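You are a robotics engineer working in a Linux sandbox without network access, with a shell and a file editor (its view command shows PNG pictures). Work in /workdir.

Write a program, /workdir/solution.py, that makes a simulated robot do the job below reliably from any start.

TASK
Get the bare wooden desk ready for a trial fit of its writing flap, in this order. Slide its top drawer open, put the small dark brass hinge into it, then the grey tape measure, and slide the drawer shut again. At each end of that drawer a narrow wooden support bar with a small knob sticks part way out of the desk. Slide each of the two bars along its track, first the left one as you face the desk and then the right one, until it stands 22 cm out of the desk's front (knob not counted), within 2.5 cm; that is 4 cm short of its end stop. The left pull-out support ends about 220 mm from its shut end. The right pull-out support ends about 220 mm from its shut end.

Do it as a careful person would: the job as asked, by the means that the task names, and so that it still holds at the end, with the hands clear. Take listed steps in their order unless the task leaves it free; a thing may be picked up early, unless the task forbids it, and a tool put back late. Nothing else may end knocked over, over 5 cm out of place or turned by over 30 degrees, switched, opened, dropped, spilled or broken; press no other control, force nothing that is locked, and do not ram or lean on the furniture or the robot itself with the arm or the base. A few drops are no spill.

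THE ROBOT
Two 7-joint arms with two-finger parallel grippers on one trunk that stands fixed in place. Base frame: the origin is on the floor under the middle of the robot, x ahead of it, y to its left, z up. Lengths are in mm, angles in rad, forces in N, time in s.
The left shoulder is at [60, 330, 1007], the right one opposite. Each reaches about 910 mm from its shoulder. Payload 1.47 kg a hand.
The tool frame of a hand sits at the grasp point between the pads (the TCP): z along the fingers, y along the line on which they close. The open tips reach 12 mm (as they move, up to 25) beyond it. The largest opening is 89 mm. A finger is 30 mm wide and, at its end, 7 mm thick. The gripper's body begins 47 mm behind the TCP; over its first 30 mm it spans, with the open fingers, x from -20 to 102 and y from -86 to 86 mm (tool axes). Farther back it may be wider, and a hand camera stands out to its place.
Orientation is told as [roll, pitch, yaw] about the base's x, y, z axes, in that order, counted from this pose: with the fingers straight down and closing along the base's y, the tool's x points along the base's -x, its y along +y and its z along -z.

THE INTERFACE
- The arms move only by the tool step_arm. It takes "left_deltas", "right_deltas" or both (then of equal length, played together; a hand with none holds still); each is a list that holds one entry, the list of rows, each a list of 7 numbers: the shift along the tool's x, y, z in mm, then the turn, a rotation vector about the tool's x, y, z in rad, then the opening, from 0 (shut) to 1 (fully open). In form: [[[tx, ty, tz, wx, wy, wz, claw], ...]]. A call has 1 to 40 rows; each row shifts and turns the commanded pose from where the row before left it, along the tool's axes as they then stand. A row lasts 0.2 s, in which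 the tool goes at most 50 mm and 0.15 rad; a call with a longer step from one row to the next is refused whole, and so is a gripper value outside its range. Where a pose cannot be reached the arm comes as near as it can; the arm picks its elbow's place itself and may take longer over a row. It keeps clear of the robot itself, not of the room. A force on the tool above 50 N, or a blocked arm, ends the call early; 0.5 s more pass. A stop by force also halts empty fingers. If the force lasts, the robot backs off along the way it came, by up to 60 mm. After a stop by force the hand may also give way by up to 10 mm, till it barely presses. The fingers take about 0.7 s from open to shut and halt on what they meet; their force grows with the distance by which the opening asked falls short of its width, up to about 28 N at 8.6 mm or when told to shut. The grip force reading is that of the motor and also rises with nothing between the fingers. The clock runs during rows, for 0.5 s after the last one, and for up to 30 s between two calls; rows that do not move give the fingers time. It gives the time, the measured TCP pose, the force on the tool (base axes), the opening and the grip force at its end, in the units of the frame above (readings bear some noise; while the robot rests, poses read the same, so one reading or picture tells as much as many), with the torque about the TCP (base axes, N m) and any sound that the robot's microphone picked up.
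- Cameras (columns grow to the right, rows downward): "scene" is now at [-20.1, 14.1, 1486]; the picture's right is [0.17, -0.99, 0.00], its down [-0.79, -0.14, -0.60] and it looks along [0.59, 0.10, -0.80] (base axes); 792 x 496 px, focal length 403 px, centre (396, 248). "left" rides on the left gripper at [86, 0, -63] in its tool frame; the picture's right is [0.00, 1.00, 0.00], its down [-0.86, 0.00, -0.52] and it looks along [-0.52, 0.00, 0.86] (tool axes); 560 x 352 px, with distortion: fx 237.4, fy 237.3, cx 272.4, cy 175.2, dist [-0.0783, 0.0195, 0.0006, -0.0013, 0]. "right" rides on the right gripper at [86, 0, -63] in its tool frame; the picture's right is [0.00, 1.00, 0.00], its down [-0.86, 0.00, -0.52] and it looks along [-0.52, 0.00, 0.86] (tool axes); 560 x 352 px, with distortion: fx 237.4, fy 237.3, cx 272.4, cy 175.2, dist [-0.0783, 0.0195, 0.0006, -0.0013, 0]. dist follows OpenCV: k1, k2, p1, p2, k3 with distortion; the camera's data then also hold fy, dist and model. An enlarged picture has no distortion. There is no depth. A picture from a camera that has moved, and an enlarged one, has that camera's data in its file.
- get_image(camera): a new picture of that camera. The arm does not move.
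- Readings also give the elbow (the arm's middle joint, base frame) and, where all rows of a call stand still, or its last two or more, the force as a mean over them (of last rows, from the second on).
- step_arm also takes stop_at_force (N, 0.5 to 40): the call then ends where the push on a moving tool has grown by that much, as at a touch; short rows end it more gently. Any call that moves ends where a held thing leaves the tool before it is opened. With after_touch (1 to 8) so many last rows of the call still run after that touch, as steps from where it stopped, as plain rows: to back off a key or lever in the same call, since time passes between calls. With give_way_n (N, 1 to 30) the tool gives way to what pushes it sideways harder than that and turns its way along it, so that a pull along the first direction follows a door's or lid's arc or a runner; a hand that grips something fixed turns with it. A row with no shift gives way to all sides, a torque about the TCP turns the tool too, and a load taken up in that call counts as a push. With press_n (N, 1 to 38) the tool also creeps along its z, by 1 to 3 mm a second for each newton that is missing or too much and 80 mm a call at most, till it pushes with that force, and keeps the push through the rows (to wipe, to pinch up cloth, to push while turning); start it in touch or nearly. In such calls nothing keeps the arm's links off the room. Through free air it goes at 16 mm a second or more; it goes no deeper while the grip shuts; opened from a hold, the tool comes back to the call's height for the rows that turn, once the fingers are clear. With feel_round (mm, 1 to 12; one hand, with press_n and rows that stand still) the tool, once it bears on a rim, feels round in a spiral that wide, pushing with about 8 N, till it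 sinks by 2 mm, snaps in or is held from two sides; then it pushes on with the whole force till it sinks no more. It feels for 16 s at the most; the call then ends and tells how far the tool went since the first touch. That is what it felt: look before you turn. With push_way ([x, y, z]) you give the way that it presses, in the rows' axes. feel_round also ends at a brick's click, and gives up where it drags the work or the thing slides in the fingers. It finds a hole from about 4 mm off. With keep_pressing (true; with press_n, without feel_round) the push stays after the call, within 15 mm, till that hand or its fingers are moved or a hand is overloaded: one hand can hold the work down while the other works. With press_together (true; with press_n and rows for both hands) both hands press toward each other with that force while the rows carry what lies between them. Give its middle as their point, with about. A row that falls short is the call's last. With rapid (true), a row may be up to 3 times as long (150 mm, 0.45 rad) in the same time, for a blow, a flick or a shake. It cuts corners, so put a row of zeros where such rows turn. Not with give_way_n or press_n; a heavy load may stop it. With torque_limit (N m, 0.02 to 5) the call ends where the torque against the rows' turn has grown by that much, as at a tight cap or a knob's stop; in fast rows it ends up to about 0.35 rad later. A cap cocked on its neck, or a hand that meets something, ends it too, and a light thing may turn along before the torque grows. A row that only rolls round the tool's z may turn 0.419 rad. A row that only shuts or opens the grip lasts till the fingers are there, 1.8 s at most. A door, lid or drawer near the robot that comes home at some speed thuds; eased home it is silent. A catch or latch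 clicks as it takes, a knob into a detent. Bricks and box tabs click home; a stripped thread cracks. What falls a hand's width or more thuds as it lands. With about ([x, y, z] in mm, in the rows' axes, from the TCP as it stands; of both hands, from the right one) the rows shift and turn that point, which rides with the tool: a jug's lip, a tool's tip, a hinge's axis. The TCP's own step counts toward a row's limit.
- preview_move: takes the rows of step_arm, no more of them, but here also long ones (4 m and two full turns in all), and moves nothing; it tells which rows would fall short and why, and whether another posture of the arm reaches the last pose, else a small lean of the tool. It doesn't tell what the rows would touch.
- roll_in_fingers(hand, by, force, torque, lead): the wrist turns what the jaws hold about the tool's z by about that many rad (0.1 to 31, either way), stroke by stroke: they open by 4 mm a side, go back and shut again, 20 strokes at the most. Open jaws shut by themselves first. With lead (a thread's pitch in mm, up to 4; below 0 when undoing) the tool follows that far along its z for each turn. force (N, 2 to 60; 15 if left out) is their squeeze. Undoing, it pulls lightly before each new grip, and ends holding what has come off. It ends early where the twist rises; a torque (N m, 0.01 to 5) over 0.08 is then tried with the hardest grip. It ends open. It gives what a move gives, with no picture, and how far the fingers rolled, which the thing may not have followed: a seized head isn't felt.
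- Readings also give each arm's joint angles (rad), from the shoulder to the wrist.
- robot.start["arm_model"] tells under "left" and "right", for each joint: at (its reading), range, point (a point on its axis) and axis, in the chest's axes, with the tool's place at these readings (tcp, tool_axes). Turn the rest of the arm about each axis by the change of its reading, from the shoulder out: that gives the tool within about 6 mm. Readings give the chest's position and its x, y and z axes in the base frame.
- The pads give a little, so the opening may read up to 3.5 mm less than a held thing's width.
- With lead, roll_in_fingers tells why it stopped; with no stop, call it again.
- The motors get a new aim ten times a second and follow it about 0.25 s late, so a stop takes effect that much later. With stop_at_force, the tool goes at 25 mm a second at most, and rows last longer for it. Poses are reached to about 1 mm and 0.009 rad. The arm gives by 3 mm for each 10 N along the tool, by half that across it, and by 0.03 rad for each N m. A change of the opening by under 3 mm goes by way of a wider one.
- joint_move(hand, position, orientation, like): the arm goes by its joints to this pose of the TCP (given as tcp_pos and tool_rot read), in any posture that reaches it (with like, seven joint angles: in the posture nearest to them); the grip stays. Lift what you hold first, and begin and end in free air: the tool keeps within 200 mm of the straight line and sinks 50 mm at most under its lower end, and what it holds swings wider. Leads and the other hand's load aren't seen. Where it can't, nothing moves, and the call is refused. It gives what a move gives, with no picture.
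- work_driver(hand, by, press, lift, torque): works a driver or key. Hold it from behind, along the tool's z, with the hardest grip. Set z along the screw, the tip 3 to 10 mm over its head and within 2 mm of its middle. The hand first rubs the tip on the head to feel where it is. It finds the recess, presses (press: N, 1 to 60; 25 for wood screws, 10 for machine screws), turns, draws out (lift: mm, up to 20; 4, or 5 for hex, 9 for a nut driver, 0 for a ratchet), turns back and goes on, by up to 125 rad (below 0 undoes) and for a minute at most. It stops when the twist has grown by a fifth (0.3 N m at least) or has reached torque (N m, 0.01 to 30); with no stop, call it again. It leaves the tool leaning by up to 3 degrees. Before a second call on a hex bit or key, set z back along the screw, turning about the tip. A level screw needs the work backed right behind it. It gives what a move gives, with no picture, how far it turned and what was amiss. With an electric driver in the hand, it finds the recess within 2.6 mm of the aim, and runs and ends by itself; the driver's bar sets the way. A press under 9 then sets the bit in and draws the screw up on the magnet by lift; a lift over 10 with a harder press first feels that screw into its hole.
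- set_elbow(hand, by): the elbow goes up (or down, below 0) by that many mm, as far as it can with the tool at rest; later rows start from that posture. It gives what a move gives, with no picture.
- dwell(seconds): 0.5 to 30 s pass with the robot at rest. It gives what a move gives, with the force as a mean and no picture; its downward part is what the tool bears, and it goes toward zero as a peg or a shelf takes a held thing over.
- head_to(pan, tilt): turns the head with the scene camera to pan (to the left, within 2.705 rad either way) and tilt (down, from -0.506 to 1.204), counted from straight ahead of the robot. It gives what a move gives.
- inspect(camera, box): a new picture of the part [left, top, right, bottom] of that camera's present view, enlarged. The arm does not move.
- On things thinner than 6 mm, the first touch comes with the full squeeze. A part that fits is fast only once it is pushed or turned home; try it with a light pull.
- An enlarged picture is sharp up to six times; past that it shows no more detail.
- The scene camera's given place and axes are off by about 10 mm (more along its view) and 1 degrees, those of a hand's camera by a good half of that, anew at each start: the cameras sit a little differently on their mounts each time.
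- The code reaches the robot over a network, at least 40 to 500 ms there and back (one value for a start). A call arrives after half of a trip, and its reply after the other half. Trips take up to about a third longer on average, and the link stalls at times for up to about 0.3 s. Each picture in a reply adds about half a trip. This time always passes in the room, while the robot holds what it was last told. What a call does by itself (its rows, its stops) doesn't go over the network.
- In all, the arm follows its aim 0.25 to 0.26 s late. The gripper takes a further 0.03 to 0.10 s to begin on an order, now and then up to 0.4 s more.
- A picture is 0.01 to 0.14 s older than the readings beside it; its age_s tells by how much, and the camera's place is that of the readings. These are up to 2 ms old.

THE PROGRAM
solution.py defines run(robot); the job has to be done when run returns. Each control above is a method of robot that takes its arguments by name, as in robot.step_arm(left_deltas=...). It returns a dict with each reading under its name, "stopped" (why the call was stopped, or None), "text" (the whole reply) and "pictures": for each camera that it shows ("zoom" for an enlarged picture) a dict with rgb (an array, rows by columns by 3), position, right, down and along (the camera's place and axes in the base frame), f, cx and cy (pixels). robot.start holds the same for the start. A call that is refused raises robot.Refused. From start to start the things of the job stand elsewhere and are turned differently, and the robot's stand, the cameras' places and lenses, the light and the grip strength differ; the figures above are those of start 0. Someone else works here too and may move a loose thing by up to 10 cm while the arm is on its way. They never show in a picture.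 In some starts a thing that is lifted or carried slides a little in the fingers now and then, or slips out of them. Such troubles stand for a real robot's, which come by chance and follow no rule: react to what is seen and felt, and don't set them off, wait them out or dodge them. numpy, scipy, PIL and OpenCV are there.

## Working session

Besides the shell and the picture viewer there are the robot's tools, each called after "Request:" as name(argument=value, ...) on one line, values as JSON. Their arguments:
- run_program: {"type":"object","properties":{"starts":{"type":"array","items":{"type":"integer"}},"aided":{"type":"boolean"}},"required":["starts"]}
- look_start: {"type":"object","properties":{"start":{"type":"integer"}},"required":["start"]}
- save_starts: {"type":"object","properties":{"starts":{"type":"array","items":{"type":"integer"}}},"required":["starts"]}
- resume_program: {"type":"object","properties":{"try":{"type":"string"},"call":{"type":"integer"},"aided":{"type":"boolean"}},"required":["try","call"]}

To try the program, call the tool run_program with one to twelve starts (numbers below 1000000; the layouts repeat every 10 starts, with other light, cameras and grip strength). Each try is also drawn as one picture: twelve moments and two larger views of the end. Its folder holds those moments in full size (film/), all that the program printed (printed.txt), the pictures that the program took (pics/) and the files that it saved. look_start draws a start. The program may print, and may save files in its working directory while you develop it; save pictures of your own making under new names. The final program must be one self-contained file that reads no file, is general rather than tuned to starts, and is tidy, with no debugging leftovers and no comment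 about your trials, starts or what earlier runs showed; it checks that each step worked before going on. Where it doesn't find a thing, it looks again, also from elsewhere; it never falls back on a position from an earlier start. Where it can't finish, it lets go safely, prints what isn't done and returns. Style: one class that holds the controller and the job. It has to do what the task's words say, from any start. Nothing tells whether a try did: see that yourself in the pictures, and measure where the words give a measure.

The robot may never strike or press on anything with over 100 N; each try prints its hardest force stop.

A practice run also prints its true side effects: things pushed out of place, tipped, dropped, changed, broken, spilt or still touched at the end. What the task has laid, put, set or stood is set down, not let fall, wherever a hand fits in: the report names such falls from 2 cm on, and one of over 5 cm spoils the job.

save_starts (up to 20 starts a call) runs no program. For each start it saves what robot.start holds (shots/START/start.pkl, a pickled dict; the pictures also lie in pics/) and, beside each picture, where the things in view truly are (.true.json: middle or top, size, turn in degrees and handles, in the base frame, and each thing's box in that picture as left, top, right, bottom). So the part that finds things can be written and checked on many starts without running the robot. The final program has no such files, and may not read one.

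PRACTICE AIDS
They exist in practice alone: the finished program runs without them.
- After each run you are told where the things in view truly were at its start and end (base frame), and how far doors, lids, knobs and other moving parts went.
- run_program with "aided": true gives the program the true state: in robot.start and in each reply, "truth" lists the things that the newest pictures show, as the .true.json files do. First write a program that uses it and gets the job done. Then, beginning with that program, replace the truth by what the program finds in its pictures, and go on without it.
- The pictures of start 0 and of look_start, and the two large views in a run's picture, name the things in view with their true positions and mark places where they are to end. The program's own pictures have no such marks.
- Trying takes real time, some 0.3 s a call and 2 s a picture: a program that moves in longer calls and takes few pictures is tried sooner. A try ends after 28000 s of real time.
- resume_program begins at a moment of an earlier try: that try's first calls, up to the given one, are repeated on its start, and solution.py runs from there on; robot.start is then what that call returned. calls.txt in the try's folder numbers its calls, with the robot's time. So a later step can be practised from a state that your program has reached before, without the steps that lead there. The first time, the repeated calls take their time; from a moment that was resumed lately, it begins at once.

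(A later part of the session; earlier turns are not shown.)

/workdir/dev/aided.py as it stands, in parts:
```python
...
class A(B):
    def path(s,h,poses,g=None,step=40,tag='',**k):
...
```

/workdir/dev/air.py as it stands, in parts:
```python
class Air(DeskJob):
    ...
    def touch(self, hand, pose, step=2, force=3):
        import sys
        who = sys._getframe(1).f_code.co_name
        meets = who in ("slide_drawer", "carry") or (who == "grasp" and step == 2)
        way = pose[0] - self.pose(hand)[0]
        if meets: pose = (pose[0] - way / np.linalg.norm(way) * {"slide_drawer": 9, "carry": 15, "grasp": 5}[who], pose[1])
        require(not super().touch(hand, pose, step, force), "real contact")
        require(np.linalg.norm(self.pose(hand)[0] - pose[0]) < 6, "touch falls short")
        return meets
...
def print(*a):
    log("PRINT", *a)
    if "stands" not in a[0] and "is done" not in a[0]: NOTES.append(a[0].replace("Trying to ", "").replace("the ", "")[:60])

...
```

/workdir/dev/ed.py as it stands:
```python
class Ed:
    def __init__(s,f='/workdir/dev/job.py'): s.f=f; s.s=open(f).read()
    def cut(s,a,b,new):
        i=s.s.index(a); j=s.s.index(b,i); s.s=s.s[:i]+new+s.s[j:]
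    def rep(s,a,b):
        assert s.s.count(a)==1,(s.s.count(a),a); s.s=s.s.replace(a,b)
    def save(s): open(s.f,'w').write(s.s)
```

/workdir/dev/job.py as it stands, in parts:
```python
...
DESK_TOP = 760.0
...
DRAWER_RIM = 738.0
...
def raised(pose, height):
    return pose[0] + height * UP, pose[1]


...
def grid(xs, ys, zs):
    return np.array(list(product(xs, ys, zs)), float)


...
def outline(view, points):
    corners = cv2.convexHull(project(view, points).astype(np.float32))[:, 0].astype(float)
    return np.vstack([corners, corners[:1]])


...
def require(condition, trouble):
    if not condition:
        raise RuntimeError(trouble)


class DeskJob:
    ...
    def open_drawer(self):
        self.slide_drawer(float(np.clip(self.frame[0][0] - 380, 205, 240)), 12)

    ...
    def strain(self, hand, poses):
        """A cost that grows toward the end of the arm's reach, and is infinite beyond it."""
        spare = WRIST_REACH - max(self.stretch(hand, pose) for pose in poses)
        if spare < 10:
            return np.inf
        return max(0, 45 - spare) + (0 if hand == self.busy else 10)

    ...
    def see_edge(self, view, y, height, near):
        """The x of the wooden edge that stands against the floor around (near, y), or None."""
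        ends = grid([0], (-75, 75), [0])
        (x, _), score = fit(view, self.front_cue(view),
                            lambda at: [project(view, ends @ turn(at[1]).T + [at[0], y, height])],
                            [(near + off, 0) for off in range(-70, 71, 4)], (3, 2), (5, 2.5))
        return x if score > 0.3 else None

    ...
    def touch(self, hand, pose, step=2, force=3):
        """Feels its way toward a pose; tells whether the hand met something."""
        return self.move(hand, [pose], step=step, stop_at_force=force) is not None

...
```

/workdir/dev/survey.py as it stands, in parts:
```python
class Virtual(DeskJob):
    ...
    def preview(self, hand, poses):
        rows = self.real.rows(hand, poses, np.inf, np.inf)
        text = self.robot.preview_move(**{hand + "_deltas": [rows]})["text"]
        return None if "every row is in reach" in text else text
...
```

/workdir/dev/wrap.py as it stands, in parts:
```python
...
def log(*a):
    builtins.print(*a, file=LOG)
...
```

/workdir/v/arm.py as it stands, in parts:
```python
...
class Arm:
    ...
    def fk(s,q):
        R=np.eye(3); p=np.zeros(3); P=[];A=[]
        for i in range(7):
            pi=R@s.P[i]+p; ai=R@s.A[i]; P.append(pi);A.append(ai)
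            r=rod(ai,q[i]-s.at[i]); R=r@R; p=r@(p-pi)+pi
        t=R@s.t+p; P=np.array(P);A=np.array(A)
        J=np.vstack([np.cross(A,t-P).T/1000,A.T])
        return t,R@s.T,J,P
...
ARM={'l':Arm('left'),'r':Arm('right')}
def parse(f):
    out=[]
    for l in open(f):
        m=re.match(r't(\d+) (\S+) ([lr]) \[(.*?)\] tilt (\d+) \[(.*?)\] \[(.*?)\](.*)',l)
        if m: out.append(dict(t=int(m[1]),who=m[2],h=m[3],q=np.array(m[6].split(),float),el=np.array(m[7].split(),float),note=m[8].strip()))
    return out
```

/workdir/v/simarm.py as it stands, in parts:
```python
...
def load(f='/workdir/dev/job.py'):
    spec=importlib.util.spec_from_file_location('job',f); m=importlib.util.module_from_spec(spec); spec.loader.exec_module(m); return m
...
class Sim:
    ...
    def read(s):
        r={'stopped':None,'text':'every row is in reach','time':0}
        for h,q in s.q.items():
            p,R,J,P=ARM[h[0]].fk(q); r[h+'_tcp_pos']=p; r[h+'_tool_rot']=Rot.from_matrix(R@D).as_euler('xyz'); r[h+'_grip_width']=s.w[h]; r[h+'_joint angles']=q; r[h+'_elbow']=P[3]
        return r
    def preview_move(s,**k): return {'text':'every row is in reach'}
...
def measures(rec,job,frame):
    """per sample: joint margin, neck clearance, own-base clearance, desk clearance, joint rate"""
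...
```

View /workdir/runs/032_start83/film.png

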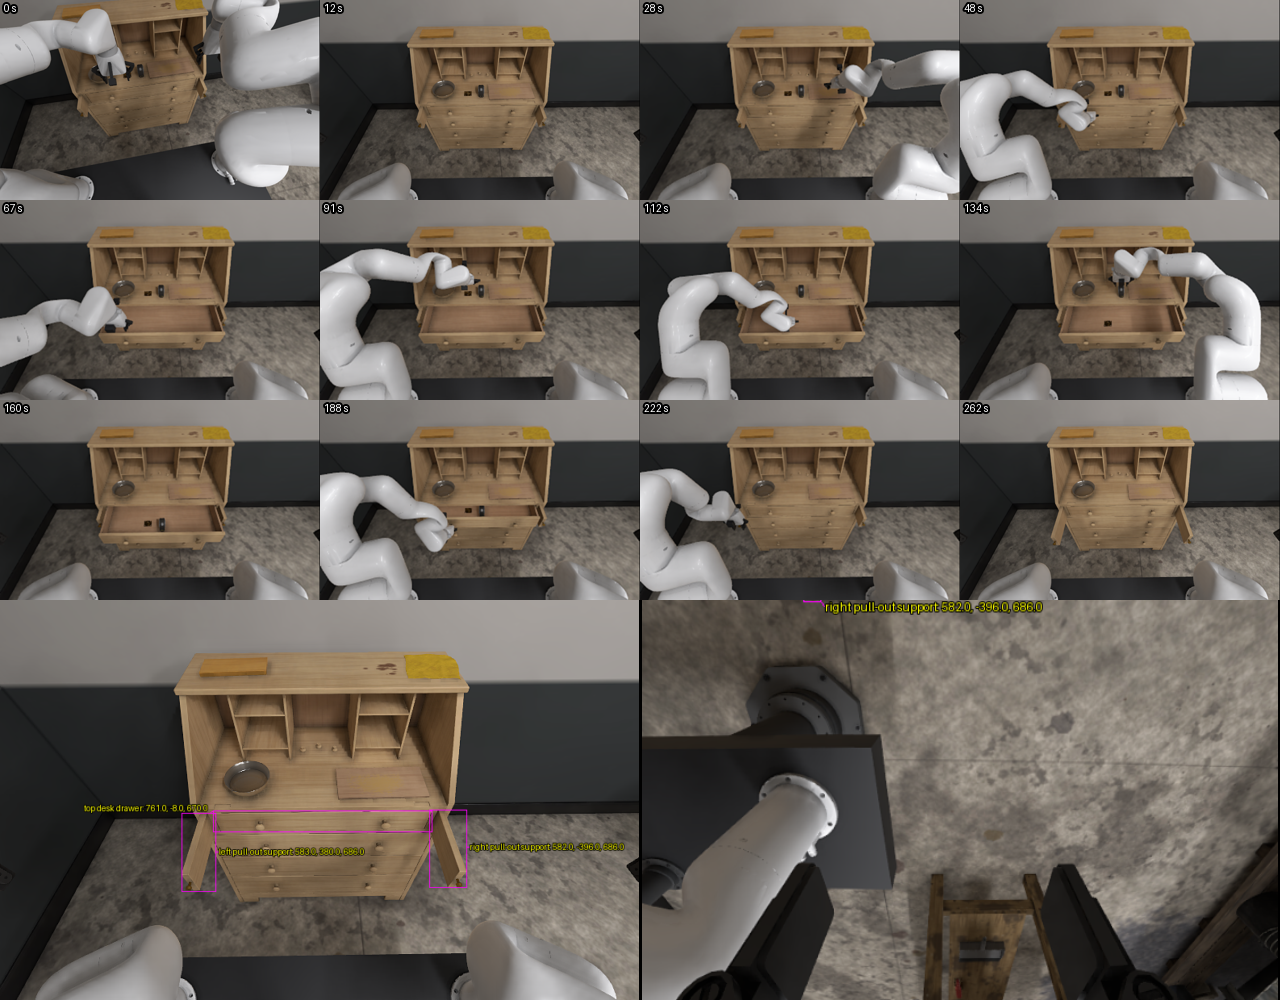

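```bash
cd /workdir && python3 - <<'E'
s=open('dev/air.py').read()
s=s.replace('who in ("slide_drawer", "carry")','who in ("slide_knob", "carry")').replace('{"slide_drawer": 9,','{"slide_knob": 8 if step < 1 else 12,')
open('dev/air.py','w').write(s)
E
(cat dev/job.py dev/air.py; echo 'SKIP=["find"]; LAYOUTS=[(565,217,0),(565,-8,0),(590,298,0),(590,217,0),(610,30,0),(640,-8,0),(640,30,0),(590,67,0),(581,-99,-9),(590,20,9)]') > solution.py
```

```text
(no output)
```

Request:
run_program(starts=[9], aided=true)

```text
start 9: the program ran to its end; ended at 2396 s after 973 calls; force stops 0; side effects: none; picture: runs/033_start9/film.png
truly, at the start (base frame, mm): top desk drawer middle [911.0, 298.0, 670.0], slid to 0.0 (shut 0.0, open 300.0); brass hinge middle [821.0, 388.0, 762.0], turned 180.0 degrees; tape measure middle [830.0, 298.0, 793.0], turned 180.0 degrees; left pull-out support middle [849.0, 686.0, 686.0], slid to 100.0 (shut 0.0, open 260.0); right pull-out support middle [849.0, -90.0, 686.0], slid to 100.0 (shut 0.0, open 260.0)
truly, at the end (base frame, mm): top desk drawer middle [911.0, 298.0, 670.0], slid to 0.0 (shut 0.0, open 300.0); brass hinge middle [821.0, 388.0, 762.0], turned 180.0 degrees; tape measure middle [830.0, 298.0, 793.0], turned 180.0 degrees; left pull-out support middle [849.0, 686.0, 686.0], slid to 100.0 (shut 0.0, open 260.0); right pull-out support middle [849.0, -90.0, 686.0], slid to 100.0 (shut 0.0, open 260.0)
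truly, parts that move: top desk drawer slides from 0 (shut) to 300 (open) mm: 0 at the start, 0 to 0 on the way, 0 at the end; left pull-out support slides from 0 (shut) to 260 (open) mm: 100 at the start, 100 to 100 on the way, 100 at the end; right pull-out support slides from 0 (shut) to 260 (open) mm: 100 at the start, 100 to 100 on the way, 100 at the end; second desk drawer slides from 0 (shut) to 300 (open) mm: 0 at the start, 0 to 0 on the way, 0 at the end
done 10
```

```bash
cd /workdir; L=runs/033_start9/log.txt; grep -c "job is done" $L; grep -c -E "out of reach|stopped|REFUSED" $L; python3 - <<'E'
import sys; sys.path.insert(0,'/workdir/v')
from simarm import *
job=load()
R=parse('/workdir/runs/033_start9/log.txt')
rec=[('',r['who'],{'l':'left','r':'right'}[r['h']],r['q'],ARM[r['h']].fk(r['q'])[3],*ARM[r['h']].fk(r['q'])[:2],0) for r in R]
m=measures(rec,job,(np.array([741,298,0]),np.eye(3)))
for k,n in enumerate(('margin','mast','base')):
    for i in np.argsort(m[:,k])[:2]: print(n,m[i,k].round(2),R[i]['t'],R[i]['who'],R[i]['q'])
E
python3 -m pyflakes dev/job.py 2>&1 | head; awk 'length>100{print FILENAME": "FNR": "length}' dev/job.py
```

```text
10
0
margin -0.02 2363 slide_bar/see_bar_knob/look_down [ 0.6  -2.04 -0.63  3.17 -0.75  1.88  0.73]
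margin 0.09 1609 <module>/slide_drawer/slide_knob [-2.67 -0.55  2.96  2.38 -0.4  -0.03  0.73]
mast 158.54 33 open_drawer/slide_drawer/slide_knob [-1.28 -1.07  2.32  2.42  0.25 -0.3   1.19]
mast 176.5 481 slide_bar/see_bar_knob/look_down [-0.55 -1.42  0.26  3.16  0.35  1.25 -0.57]
base 156.14 2357 _run_code/<module>/slide_bar [-0.27  0.1   0.    3.05 -0.34 -0.    0.22]
base 156.16 2358 slide_bar/let_go/set_width [-0.18  0.1  -0.08  3.05 -0.36 -0.    0.25]
python3.13: No module named pyflakes
dev/job.py: 33: 101
dev/job.py: 374: 101
dev/job.py: 441: 102
dev/job.py: 491: 103
dev/job.py: 560: 101
dev/job.py: 620: 102
dev/job.py: 623: 103
dev/job.py: 712: 102
dev/job.py: 744: 102
```

```bash
cd /workdir && cp dev/job.py dev/job_v19.py && for n in 33 374 441 491 560 620 623 712 744; do sed -n "${n}p" dev/job.py; done; python3 - <<'E'
import ast,re
src=open('/workdir/dev/job.py').read(); t=ast.parse(src)
names=[n.name for n in ast.walk(t) if isinstance(n,(ast.FunctionDef,ast.ClassDef))]+[x.id for n in t.body if isinstance(n,ast.Assign) for x in n.targets]+[(a.asname or a.name) for n in t.body if isinstance(n,(ast.Import,ast.ImportFrom)) for a in n.names]
print([n for n in names if len(re.findall(r'\b'+n+r'\b',src))<2])
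E
sed -n 300,385p dev/job.py
```

```text
REGRIP = 100.0                              # with the drawer this far out, the hand changes its lean
        """Takes a thing from the writing surface, sets it down in the drawer and checks by sight."""
        require(not self.touch(hand, raised(plan.pose, 10), step=5), "something is in the hand's way")
        return "every row is in reach" in self.robot.preview_move(**{hand + "_deltas": [rows]})["text"]
            cost = tilt / 2 + abs(yaw) / 4 + 3 * max(0, 10 - room) + self.strain(hand, [hover, pose])
        """Where one of the drawer's knobs is, seen from above, with the drawer about that far out."""
            edge = self.see_edge(view, knob[1], DESK_TOP if out + off < 10 else DRAWER_RIM, -out - off)
            rough, _ = refine(grid(near[0] + around, near[1] + around, yaws), gaps=(4 * gap, 2 * gap))
            cv2.fillConvexPoly(view.covered, outline(view, part @ axes.T + place).astype(np.int32), 1)
['__init__']
            knobs.append(self.in_base(self.see_drawer_knob(hand, knob, 0)))
        across = knobs[0] - knobs[1]
        require(abs(np.linalg.norm(across) - 2 * DRAWER_KNOB[1]) < 12,
                "the drawer's knobs are not as far apart as they should be")
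        axes = turn(np.degrees(np.arctan2(-across[0], across[1])))
        self.frame = (np.mean(knobs, 0) - axes @ (DRAWER_KNOB * [1, 0, 1]), axes)

    def open_drawer(self):
        self.slide_drawer(float(np.clip(self.frame[0][0] - 380, 205, 240)), 12)

    def slide_drawer(self, goal, tolerance):
        """Slides the top drawer by the knob nearer to the robot's middle, and checks by sight."""
        home = min((mirrored(DRAWER_KNOB, side) for side in SIDE),
                   key=lambda knob: abs(self.in_base(knob)[1]))
        hand = self.nearer_hand(home)
        knob = self.see_drawer_knob(hand, home, self.drawer_out)
        self.drawer_out = home[0] - knob[0]
        if abs(self.drawer_out - goal) <= tolerance:
            return
        self.go(hand, [(knob + [-28, 0, 30], self.drawer_axes(self.drawer_out))], width=62, step=30)
        if min(self.drawer_out, goal) < REGRIP - 20 and max(self.drawer_out, goal) > REGRIP + 20:
            knob = self.slide_knob(hand, knob, REGRIP)
        self.slide_knob(hand, knob, goal)
        self.let_go(hand, 62)
        self.drawer_out = home[0] - self.see_drawer_knob(hand, home, self.drawer_out)[0]
        require(abs(self.drawer_out - goal) <= tolerance,
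                f"the drawer stands {self.drawer_out:.0f} mm out")

    @staticmethod
    def drawer_axes(out):
        """Near the desk the hand leans to clear it; farther out it stands up to clear the robot."""
        return hand_axes(45 if out < REGRIP - 20 else 15)

    def slide_knob(self, hand, knob, goal):
        """Grips the drawer's knob anew and slides it; returns where the knob is then."""
        axes = self.drawer_axes(min(self.drawer_out, goal))
        if self.widths[hand] == 0:
            self.set_width(hand, [62])
        self.go(hand, [(knob + [-22, 0, 7], axes)], step=30)
        require(self.touch(hand, (knob + [10, 0, 7], axes), step=3), "the drawer is not felt")
        self.go(hand, [(self.pose(hand)[0] - 5 * AHEAD, axes)])
        self.pinch(hand, 32, 6)
        start = self.pose(hand)[0]
        end = start + (self.drawer_out - goal) * AHEAD
        if goal > 0:
            self.move(hand, [(end, axes)], step=15, give_way_n=6)
        else:
            if self.drawer_out > 25:
                self.move(hand, [(end - 25 * AHEAD, axes)], step=15, give_way_n=6)
            place, axes = self.pose(hand)
            self.touch(hand, (np.r_[end[0] + 8, place[1:]], axes), step=0.5, force=12)
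        way = self.pose(hand)[0][0] - start[0]
        self.drawer_out -= way
        return knob + way * AHEAD

    def slide_bar(self, hand):
        """Slides the support bar on that hand's side by its knob, and checks by sight."""
        knob = self.see_bar_knob(hand, 130)
        out = BAR_KNOB[0] - knob[0]
        if abs(out - BAR_GOAL) > 8:
            axes = hand_axes(max(np.interp(out, (20, 95), (40, 0)), self.lean(hand, knob) - 25))
            grip = knob - axes @ [8, 0, 13]
            self.go(hand, [(grip + [-25, 0, 80], axes), (grip + [-10, 0, 30], axes)], width=49)
            require(not self.touch(hand, (grip, axes), step=5, force=5), "the way is not free")
            self.pinch(hand, 17, 5)
            start = self.pose(hand)[0]
            self.move(hand, [(start + (out - BAR_GOAL) * AHEAD, axes)], step=12, give_way_n=6)
            out -= self.pose(hand)[0][0] - start[0]
            self.let_go(hand, 49)
            out = BAR_KNOB[0] - self.see_bar_knob(hand, out)[0]
        require(abs(out - BAR_GOAL) <= 10, f"the bar stands {out:.0f} mm out")
        print(f"The {hand} bar stands {out:.0f} mm out.")

    def stow(self, name):
        """Takes a thing from the writing surface, sets it down in the drawer and checks by sight."""
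        self.search(name)
        if self.in_drawer(name):
            return
        self.survey(name)
        plan = self.plan_grasp(name)
        if plan is None:
            require(name == "hinge", "there is no room to grasp it")
            self.drag_clear(name)
            plan = self.plan_grasp(name)
            require(plan is not None, "there is no room to grasp it yet")
        self.grasp(name, plan)
```

```bash
cd /workdir && python3 - <<'E'
import sys; sys.path.insert(0,'dev')
from ed import Ed
e=Ed()
e.rep("# with the drawer this far out, the hand changes its lean","# the hand regrips with the drawer this far out")
e.rep("Takes a thing from the writing surface, sets it down in the drawer and checks by sight.","Takes a thing off the writing surface, sets it in the drawer and checks by sight.")
e.rep('''        require(not self.touch(hand, raised(plan.pose, 10), step=5), "something is in the hand's way")''',
'''        require(not self.touch(hand, raised(plan.pose, 10), step=5),
                "something is in the hand's way")''')
e.rep('''        return "every row is in reach" in self.robot.preview_move(**{hand + "_deltas": [rows]})["text"]''',
'''        preview = self.robot.preview_move(**{hand + "_deltas": [rows]})
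        return "every row is in reach" in preview["text"]''')
e.rep("cost = tilt / 2 + abs(yaw) / 4 + 3 * max(0, 10 - room) + self.strain(hand, [hover, pose])",
"cost = (tilt / 2 + abs(yaw) / 4 + 3 * max(0, 10 - room)\n                    + self.strain(hand, [hover, pose]))")
e.rep("Where one of the drawer's knobs is, seen from above, with the drawer about that far out.","Finds one of the drawer's knobs from above, with the drawer about that far out.")
e.rep("            edge = self.see_edge(view, knob[1], DESK_TOP if out + off < 10 else DRAWER_RIM, -out - off)",
"            height = DESK_TOP if out + off < 10 else DRAWER_RIM\n            edge = self.see_edge(view, knob[1], height, -out - off)")
e.rep("rough, _ = refine(grid(near[0] + around, near[1] + around, yaws), gaps=(4 * gap, 2 * gap))",
"rough, _ = refine(grid(near[0] + around, near[1] + around, yaws),\n                              gaps=(4 * gap, 2 * gap))")
e.rep("            cv2.fillConvexPoly(view.covered, outline(view, part @ axes.T + place).astype(np.int32), 1)",
"            corners = outline(view, part @ axes.T + place)\n            cv2.fillConvexPoly(view.covered, corners.astype(np.int32), 1)")
e.rep('''    def open_drawer(self):
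''','''    def open_drawer(self):
        """Opens the drawer wide enough for a hand, but no nearer to the robot than need be."""
''')
e.save()
E
awk 'length>100{print FILENAME": "FNR": "length}' dev/job.py; python3 -c "import ast;ast.parse(open('/workdir/dev/job.py').read())"; grep -n "#" dev/job.py; cp dev/job.py solution.py; wc -l solution.py
```

```text
20:SHOULDER = np.array([60.0, 330, 1007])      # base frame, left arm
30:DRAWER_KNOB = np.array([-22.0, 210, 686])   # left knob of the shut drawer
31:BAR_KNOB = np.array([-17.0, 388, 690])      # knob of the left bar at its shut end
33:REGRIP = 100.0                              # the hand regrips with the drawer this far out
34:FREE_HEIGHT = 885.0                         # a hand this high passes over all loose things
39:# ---------------------------------------------------------------- geometry
126:# The ways in which each loose thing can rest. A grip is (yaw of the hand to the thing, width);
127:# the turns are those after which the shape is easily mistaken for itself.
139:# ---------------------------------------------------------------- pictures
235:# For each loose thing: its cue, the least score that counts and the finest detail in mm.
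251:        self.frame = (np.zeros(3), np.eye(3))       # the desk in the base frame
254:        self.busy = None                            # the hand that is not parked
258:        self.tried = []                             # grasps that have been tried
260:    # ------------------------------------------------------------ the job
452:    # ------------------------------------------------------------ planning
586:    # ------------------------------------------------------------ seeing
767:    # ------------------------------------------------------------ moving
883 solution.py
```

Request:
run_program(starts=[100,101,102,103,104,105,106,107,108,109])

```text
start 100: the program ran to its end; ended at 247 s after 134 calls; force stops 0; side effects: none; picture: runs/034_start100/film.png
truly, at the start (base frame, mm): top desk drawer middle [811.0, 212.0, 670.0], slid to 0.0 (shut 0.0, open 300.0); brass hinge middle [721.0, 302.0, 762.0], turned 180.0 degrees; tape measure middle [730.0, 212.0, 793.0], turned 180.0 degrees; left pull-out support middle [749.0, 600.0, 686.0], slid to 100.0 (shut 0.0, open 260.0); right pull-out support middle [749.0, -176.0, 686.0], slid to 100.0 (shut 0.0, open 260.0); steel parts dish middle [745.0, 462.0, 781.0], turned 180.0 degrees; dusty shelf board middle [745.0, 12.0, 764.0], turned -89.0 degrees
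truly, at the end (base frame, mm): top desk drawer middle [811.0, 212.0, 670.0], slid to 0.0 (shut 0.0, open 300.0); left pull-out support middle [630.0, 600.0, 686.0], slid to 218.7 (shut 0.0, open 260.0); right pull-out support middle [633.0, -176.0, 686.0], slid to 215.7 (shut 0.0, open 260.0)
truly, parts that move: top desk drawer slides from 0 (shut) to 300 (open) mm: 0 at the start, 0 to 235.5 on the way, 0 at the end; left pull-out support slides from 0 (shut) to 260 (open) mm: 100 at the start, 100 to 218.7 on the way, 218.7 at the end; right pull-out support slides from 0 (shut) to 260 (open) mm: 100 at the start, 100 to 215.7 on the way, 215.7 at the end; second desk drawer slides from 0 (shut) to 300 (open) mm: 0 at the start, 0 to 0 on the way, 0 at the end; third desk drawer slides from 0 (shut) to 300 (open) mm: 0 at the start, 0 to 0 on the way, 0 at the end
The left bar stands 220 mm out.
The right bar stands 217 mm out.
The job is done.

start 101: the program ran to its end; ended at 274 s after 134 calls; force stops 0; side effects: none; picture: runs/034_start101/film.png
truly, at the start (base frame, mm): top desk drawer middle [883.0, 150.0, 670.0], slid to 0.0 (shut 0.0, open 300.0); brass hinge middle [792.0, 240.0, 762.0], turned 180.0 degrees; tape measure middle [802.0, 150.0, 793.0], turned -180.0 degrees; left pull-out support middle [821.0, 538.0, 686.0], slid to 100.0 (shut 0.0, open 260.0); right pull-out support middle [821.0, -238.0, 686.0], slid to 100.0 (shut 0.0, open 260.0); steel parts dish middle [817.0, 400.0, 781.0], turned -180.0 degrees; dusty shelf board middle [817.0, -50.0, 764.0], turned -89.0 degrees
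truly, at the end (base frame, mm): top desk drawer middle [883.0, 150.0, 670.0], slid to 0.0 (shut 0.0, open 300.0); left pull-out support middle [701.0, 538.0, 686.0], slid to 220.1 (shut 0.0, open 260.0); right pull-out support middle [701.0, -238.0, 686.0], slid to 219.9 (shut 0.0, open 260.0)
truly, parts that move: top desk drawer slides from 0 (shut) to 300 (open) mm: 0 at the start, 0 to 236.7 on the way, 0 at the end; left pull-out support slides from 0 (shut) to 260 (open) mm: 100 at the start, 100 to 220.1 on the way, 220.1 at the end; right pull-out support slides from 0 (shut) to 260 (open) mm: 100 at the start, 100 to 219.9 on the way, 219.9 at the end; second desk drawer slides from 0 (shut) to 300 (open) mm: 0 at the start, 0 to 0 on the way, 0 at the end; third desk drawer slides from 0 (shut) to 300 (open) mm: 0 at the start, 0 to 0 on the way, 0 at the end
The left bar stands 221 mm out.
The right bar stands 220 mm out.
The job is done.

start 102: the program ran to its end; ended at 270 s after 134 calls; force stops 0; side effects: none; picture: runs/034_start102/film.png
truly, at the start (base frame, mm): top desk drawer middle [861.0, 64.0, 670.0], slid to 0.0 (shut 0.0, open 300.0); brass hinge middle [771.0, 154.0, 762.0], turned 180.0 degrees; tape measure middle [780.0, 64.0, 793.0], turned 180.0 degrees; left pull-out support middle [799.0, 452.0, 686.0], slid to 100.0 (shut 0.0, open 260.0); right pull-out support middle [799.0, -324.0, 686.0], slid to 100.0 (shut 0.0, open 260.0); dusty shelf board middle [795.0, -136.0, 764.0], turned -89.0 degrees
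truly, at the end (base frame, mm): top desk drawer middle [861.0, 64.0, 670.0], slid to 0.0 (shut 0.0, open 300.0); left pull-out support middle [680.0, 452.0, 686.0], slid to 219.2 (shut 0.0, open 260.0); right pull-out support middle [680.0, -324.0, 686.0], slid to 218.9 (shut 0.0, open 260.0)
truly, parts that move: top desk drawer slides from 0 (shut) to 300 (open) mm: 0 at the start, 0 to 235.8 on the way, 0 at the end; left pull-out support slides from 0 (shut) to 260 (open) mm: 100 at the start, 100 to 219.2 on the way, 219.2 at the end; right pull-out support slides from 0 (shut) to 260 (open) mm: 100 at the start, 100 to 218.9 on the way, 218.9 at the end; second desk drawer slides from 0 (shut) to 300 (open) mm: 0 at the start, 0 to 0 on the way, 0 at the end; third desk drawer slides from 0 (shut) to 300 (open) mm: 0 at the start, 0 to 0 on the way, 0 at the end
The left bar stands 221 mm out.
The right bar stands 220 mm out.
The job is done.

start 103: the program ran to its end; ended at 257 s after 137 calls; force stops 0; side effects: none; picture: runs/034_start103/film.png
truly, at the start (base frame, mm): top desk drawer middle [761.0, -8.0, 670.0], slid to 0.0 (shut 0.0, open 300.0); brass hinge middle [671.0, 82.0, 762.0], turned 180.0 degrees; tape measure middle [680.0, -8.0, 793.0], turned 180.0 degrees; left pull-out support middle [699.0, 380.0, 686.0], slid to 100.0 (shut 0.0, open 260.0); right pull-out support middle [699.0, -396.0, 686.0], slid to 100.0 (shut 0.0, open 260.0); dusty shelf board middle [695.0, -208.0, 764.0], turned -89.0 degrees; steel parts dish middle [695.0, 242.0, 781.0], turned 180.0 degrees; yellow buffing cloth middle [916.0, -355.0, 1061.0]
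truly, at the end (base frame, mm): top desk drawer middle [761.0, -8.0, 670.0], slid to 0.0 (shut 0.0, open 300.0); left pull-out support middle [581.0, 380.0, 686.0], slid to 217.8 (shut 0.0, open 260.0); right pull-out support middle [579.0, -396.0, 686.0], slid to 219.5 (shut 0.0, open 260.0)
truly, parts that move: top desk drawer slides from 0 (shut) to 300 (open) mm: 0 at the start, 0 to 207.1 on the way, 0 at the end; left pull-out support slides from 0 (shut) to 260 (open) mm: 100 at the start, 100 to 217.8 on the way, 217.8 at the end; right pull-out support slides from 0 (shut) to 260 (open) mm: 100 at the start, 100 to 219.5 on the way, 219.5 at the end; second desk drawer slides from 0 (shut) to 300 (open) mm: 0 at the start, 0 to 0 on the way, 0 at the end; third desk drawer slides from 0 (shut) to 300 (open) mm: 0 at the start, 0 to 0 on the way, 0 at the end
The left bar stands 219 mm out.
The right bar stands 221 mm out.
The job is done.

start 104: the program ran to its end; ended at 284 s after 137 calls; force stops 0; side effects: none; picture: runs/034_start104/film.png
truly, at the start (base frame, mm): top desk drawer middle [861.0, -84.0, 670.0], slid to 0.0 (shut 0.0, open 300.0); brass hinge middle [771.0, 6.0, 762.0], turned 180.0 degrees; tape measure middle [780.0, -84.0, 793.0], turned 180.0 degrees; left pull-out support middle [799.0, 304.0, 686.0], slid to 100.0 (shut 0.0, open 260.0); right pull-out support middle [799.0, -472.0, 686.0], slid to 100.0 (shut 0.0, open 260.0); steel parts dish middle [795.0, 166.0, 781.0], turned 180.0 degrees
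truly, at the end (base frame, mm): top desk drawer middle [861.0, -84.0, 670.0], slid to 0.0 (shut 0.0, open 300.0); left pull-out support middle [682.0, 304.0, 686.0], slid to 216.6 (shut 0.0, open 260.0); right pull-out support middle [678.0, -472.0, 686.0], slid to 220.6 (shut 0.0, open 260.0)
truly, parts that move: top desk drawer slides from 0 (shut) to 300 (open) mm: 0 at the start, 0 to 236.6 on the way, 0 at the end; left pull-out support slides from 0 (shut) to 260 (open) mm: 100 at the start, 100 to 216.6 on the way, 216.6 at the end; right pull-out support slides from 0 (shut) to 260 (open) mm: 100 at the start, 100 to 220.6 on the way, 220.6 at the end; second desk drawer slides from 0 (shut) to 300 (open) mm: 0 at the start, 0 to 0 on the way, 0 at the end; third desk drawer slides from 0 (shut) to 300 (open) mm: 0 at the start, 0 to 0 on the way, 0 at the end
The left bar stands 220 mm out.
The right bar stands 223 mm out.
The job is done.

start 105: the program ran to its end; ended at 260 s after 134 calls; force stops 0; side effects: none; picture: runs/034_start105/film.png
truly, at the start (base frame, mm): top desk drawer middle [861.0, 299.0, 670.0], slid to 0.0 (shut 0.0, open 300.0); brass hinge middle [771.0, 389.0, 762.0], turned 180.0 degrees; tape measure middle [780.0, 299.0, 793.0], turned 180.0 degrees; left pull-out support middle [799.0, 687.0, 686.0], slid to 100.0 (shut 0.0, open 260.0); right pull-out support middle [799.0, -89.0, 686.0], slid to 100.0 (shut 0.0, open 260.0); dusty shelf board middle [795.0, 99.0, 764.0], turned -89.0 degrees
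truly, at the end (base frame, mm): top desk drawer middle [861.0, 299.0, 670.0], slid to 0.0 (shut 0.0, open 300.0); left pull-out support middle [681.0, 687.0, 686.0], slid to 218.5 (shut 0.0, open 260.0); right pull-out support middle [680.0, -89.0, 686.0], slid to 219.3 (shut 0.0, open 260.0)
truly, parts that move: top desk drawer slides from 0 (shut) to 300 (open) mm: 0 at the start, 0 to 237.6 on the way, 0 at the end; left pull-out support slides from 0 (shut) to 260 (open) mm: 100 at the start, 100 to 218.5 on the way, 218.5 at the end; right pull-out support slides from 0 (shut) to 260 (open) mm: 100 at the start, 100 to 219.3 on the way, 219.3 at the end; second desk drawer slides from 0 (shut) to 300 (open) mm: 0 at the start, 0 to 0 on the way, 0 at the end; third desk drawer slides from 0 (shut) to 300 (open) mm: 0 at the start, 0 to 0 on the way, 0 at the end
The left bar stands 219 mm out.
The right bar stands 222 mm out.
The job is done.

start 106: the program ran to its end; ended at 286 s after 134 calls; force stops 0; side effects: none; picture: runs/034_start106/film.png
truly, at the start (base frame, mm): top desk drawer middle [911.0, 222.0, 670.0], slid to 0.0 (shut 0.0, open 300.0); brass hinge middle [821.0, 312.0, 762.0], turned 180.0 degrees; tape measure middle [830.0, 222.0, 793.0], turned 180.0 degrees; left pull-out support middle [849.0, 610.0, 686.0], slid to 100.0 (shut 0.0, open 260.0); right pull-out support middle [849.0, -166.0, 686.0], slid to 100.0 (shut 0.0, open 260.0); dusty shelf board middle [845.0, 22.0, 764.0], turned -89.0 degrees
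truly, at the end (base frame, mm): top desk drawer middle [911.0, 222.0, 670.0], slid to 0.0 (shut 0.0, open 300.0); left pull-out support middle [731.0, 610.0, 686.0], slid to 217.9 (shut 0.0, open 260.0); right pull-out support middle [729.0, -166.0, 686.0], slid to 219.4 (shut 0.0, open 260.0)
truly, parts that move: top desk drawer slides from 0 (shut) to 300 (open) mm: 0 at the start, 0 to 238.1 on the way, 0 at the end; left pull-out support slides from 0 (shut) to 260 (open) mm: 100 at the start, 100 to 217.9 on the way, 217.9 at the end; right pull-out support slides from 0 (shut) to 260 (open) mm: 100 at the start, 100 to 219.4 on the way, 219.4 at the end; second desk drawer slides from 0 (shut) to 300 (open) mm: 0 at the start, 0 to 0 on the way, 0 at the end; third desk drawer slides from 0 (shut) to 300 (open) mm: 0 at the start, 0 to 0 on the way, 0 at the end
The left bar stands 220 mm out.
The right bar stands 219 mm out.
The job is done.

start 107: the program ran to its end; ended at 256 s after 137 calls; force stops 0; side effects: none; picture: runs/034_start107/film.png
truly, at the start (base frame, mm): top desk drawer middle [861.0, -69.0, 670.0], slid to 0.0 (shut 0.0, open 300.0); brass hinge middle [771.0, 21.0, 762.0], turned 180.0 degrees; tape measure middle [780.0, -69.0, 793.0], turned 180.0 degrees; left pull-out support middle [799.0, 319.0, 686.0], slid to 100.0 (shut 0.0, open 260.0); right pull-out support middle [799.0, -457.0, 686.0], slid to 100.0 (shut 0.0, open 260.0); dusty shelf board middle [795.0, -269.0, 764.0], turned -89.0 degrees; steel parts dish middle [795.0, 181.0, 781.0], turned 180.0 degrees
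truly, at the end (base frame, mm): top desk drawer middle [861.0, -69.0, 670.0], slid to 0.0 (shut 0.0, open 300.0); left pull-out support middle [681.0, 319.0, 686.0], slid to 217.7 (shut 0.0, open 260.0); right pull-out support middle [681.0, -457.0, 686.0], slid to 217.9 (shut 0.0, open 260.0)
truly, parts that move: top desk drawer slides from 0 (shut) to 300 (open) mm: 0 at the start, 0 to 234.7 on the way, 0 at the end; left pull-out support slides from 0 (shut) to 260 (open) mm: 100 at the start, 100 to 217.7 on the way, 217.7 at the end; right pull-out support slides from 0 (shut) to 260 (open) mm: 100 at the start, 100 to 217.9 on the way, 217.9 at the end; second desk drawer slides from 0 (shut) to 300 (open) mm: 0 at the start, 0 to 0 on the way, 0 at the end; third desk drawer slides from 0 (shut) to 300 (open) mm: 0 at the start, 0 to 0 on the way, 0 at the end
The left bar stands 220 mm out.
The right bar stands 222 mm out.
The job is done.

start 108: the program ran to its end; ended at 251 s after 134 calls; force stops 0; side effects: none; picture: runs/034_start108/film.png
truly, at the start (base frame, mm): top desk drawer middle [826.0, 100.0, 670.0], slid to 0.0 (shut 0.0, open 300.0); brass hinge middle [736.0, 190.0, 762.0], turned 180.0 degrees; tape measure middle [745.0, 100.0, 793.0], turned 180.0 degrees; left pull-out support middle [764.0, 488.0, 686.0], slid to 100.0 (shut 0.0, open 260.0); right pull-out support middle [764.0, -288.0, 686.0], slid to 100.0 (shut 0.0, open 260.0); dusty shelf board middle [760.0, -100.0, 764.0], turned -89.0 degrees; steel parts dish middle [760.0, 350.0, 781.0], turned 180.0 degrees; yellow buffing cloth middle [1016.0, -155.0, 1061.0]
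truly, at the end (base frame, mm): top desk drawer middle [826.0, 100.0, 670.0], slid to 0.0 (shut 0.0, open 300.0); left pull-out support middle [647.0, 488.0, 686.0], slid to 217.0 (shut 0.0, open 260.0); right pull-out support middle [646.0, -288.0, 686.0], slid to 217.7 (shut 0.0, open 260.0)
truly, parts that move: top desk drawer slides from 0 (shut) to 300 (open) mm: 0 at the start, 0 to 235.7 on the way, 0 at the end; left pull-out support slides from 0 (shut) to 260 (open) mm: 100 at the start, 100 to 217 on the way, 217 at the end; right pull-out support slides from 0 (shut) to 260 (open) mm: 100 at the start, 100 to 217.7 on the way, 217.7 at the end; second desk drawer slides from 0 (shut) to 300 (open) mm: 0 at the start, 0 to 0 on the way, 0 at the end; third desk drawer slides from 0 (shut) to 300 (open) mm: 0 at the start, 0 to 0 on the way, 0 at the end
The left bar stands 220 mm out.
The right bar stands 222 mm out.
The job is done.

start 109: the program ran to its end; ended at 274 s after 134 calls; force stops 0; side effects: none; picture: runs/034_start109/film.png
truly, at the start (base frame, mm): top desk drawer middle [911.0, 298.0, 670.0], slid to 0.0 (shut 0.0, open 300.0); brass hinge middle [821.0, 388.0, 762.0], turned 180.0 degrees; tape measure middle [830.0, 298.0, 793.0], turned 180.0 degrees; left pull-out support middle [849.0, 686.0, 686.0], slid to 100.0 (shut 0.0, open 260.0); right pull-out support middle [849.0, -90.0, 686.0], slid to 100.0 (shut 0.0, open 260.0)
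truly, at the end (base frame, mm): top desk drawer middle [911.0, 298.0, 670.0], slid to 0.0 (shut 0.0, open 300.0); left pull-out support middle [729.0, 686.0, 686.0], slid to 220.2 (shut 0.0, open 260.0); right pull-out support middle [731.0, -90.0, 686.0], slid to 217.6 (shut 0.0, open 260.0)
truly, parts that move: top desk drawer slides from 0 (shut) to 300 (open) mm: 0 at the start, 0 to 235.9 on the way, 0 at the end; left pull-out support slides from 0 (shut) to 260 (open) mm: 100 at the start, 99.9 to 220.2 on the way, 220.2 at the end; right pull-out support slides from 0 (shut) to 260 (open) mm: 100 at the start, 100 to 217.6 on the way, 217.6 at the end; second desk drawer slides from 0 (shut) to 300 (open) mm: 0 at the start, 0 to 0 on the way, 0 at the end; third desk drawer slides from 0 (shut) to 300 (open) mm: 0 at the start, 0 to 0 on the way, 0 at the end
The left bar stands 222 mm out.
The right bar stands 221 mm out.
The job is done.
```

```bash
cd /workdir && ls runs/034_start100/pics | grep png | tr '\n' ' '; echo; grep -n get_image runs/034_start100/calls.txt | tr '\n' ';'; echo; ls runs/034_start100/film; cat > v/check.py <<'E'
import sys,glob,json,cv2,numpy as np
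tiles=[]
for d in sys.argv[2:]:
    P=sorted(f for f in glob.glob(d+'/pics/*.png'))
    # the last look into the open drawer comes seven pictures before the end
    a=cv2.resize(cv2.imread(P[-7]),(400,251)); b=cv2.imread(sorted(glob.glob(d+'/film/*.png'))[-1]); b=cv2.resize(b,(400,251))
    cv2.putText(a,d.split('start')[1],(5,22),0,0.7,(0,255,255),2); tiles.append(np.hstack([a,b]))
if len(tiles)%2: tiles.append(tiles[0]*0)
cv2.imwrite(sys.argv[1],np.vstack([np.hstack(tiles[i:i+2]) for i in range(0,len(tiles),2)]))
E
python3 v/check.py v/check034.png runs/034_start10*
```

```text
000_left.png 000_right.png 000_scene.png 008_scene.png 012_left.png 014_left.png 021_right.png 023_right.png 030_left.png 050_left.png 057_left.png 059_left.png 061_left.png 067_left.png 079_left.png 085_left.png 088_left.png 093_left.png 105_left.png 111_left.png 133_left.png 139_left.png 148_left.png 154_right.png 163_right.png 
6:6 12.4 s get_image;9:9 17.6 s get_image;11:11 18.9 s get_image;16:16 29.6 s get_image;18:18 31.2 s get_image;23:23 41.6 s get_image;39:39 70.3 s get_image;44:44 79.8 s get_image;46:46 82.4 s get_image;48:48 84.8 s get_image;52:52 91.7 s get_image;62:62 109.5 s get_image;67:67 117.8 s get_image;69:69 120.2 s get_image;73:73 125.1 s get_image;83:83 145.6 s get_image;88:88 155.1 s get_image;106:106 196.9 s get_image;111:111 207.4 s get_image;119:119 221.7 s get_image;124:124 229.2 s get_image;132:132 243.9 s get_image;
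00_0s.png
01_12s.png
02_30s.png
03_47s.png
04_66s.png
05_85s.png
06_104s.png
07_125s.png
08_150s.png
09_179s.png
10_211s.png
11_247s.png
```

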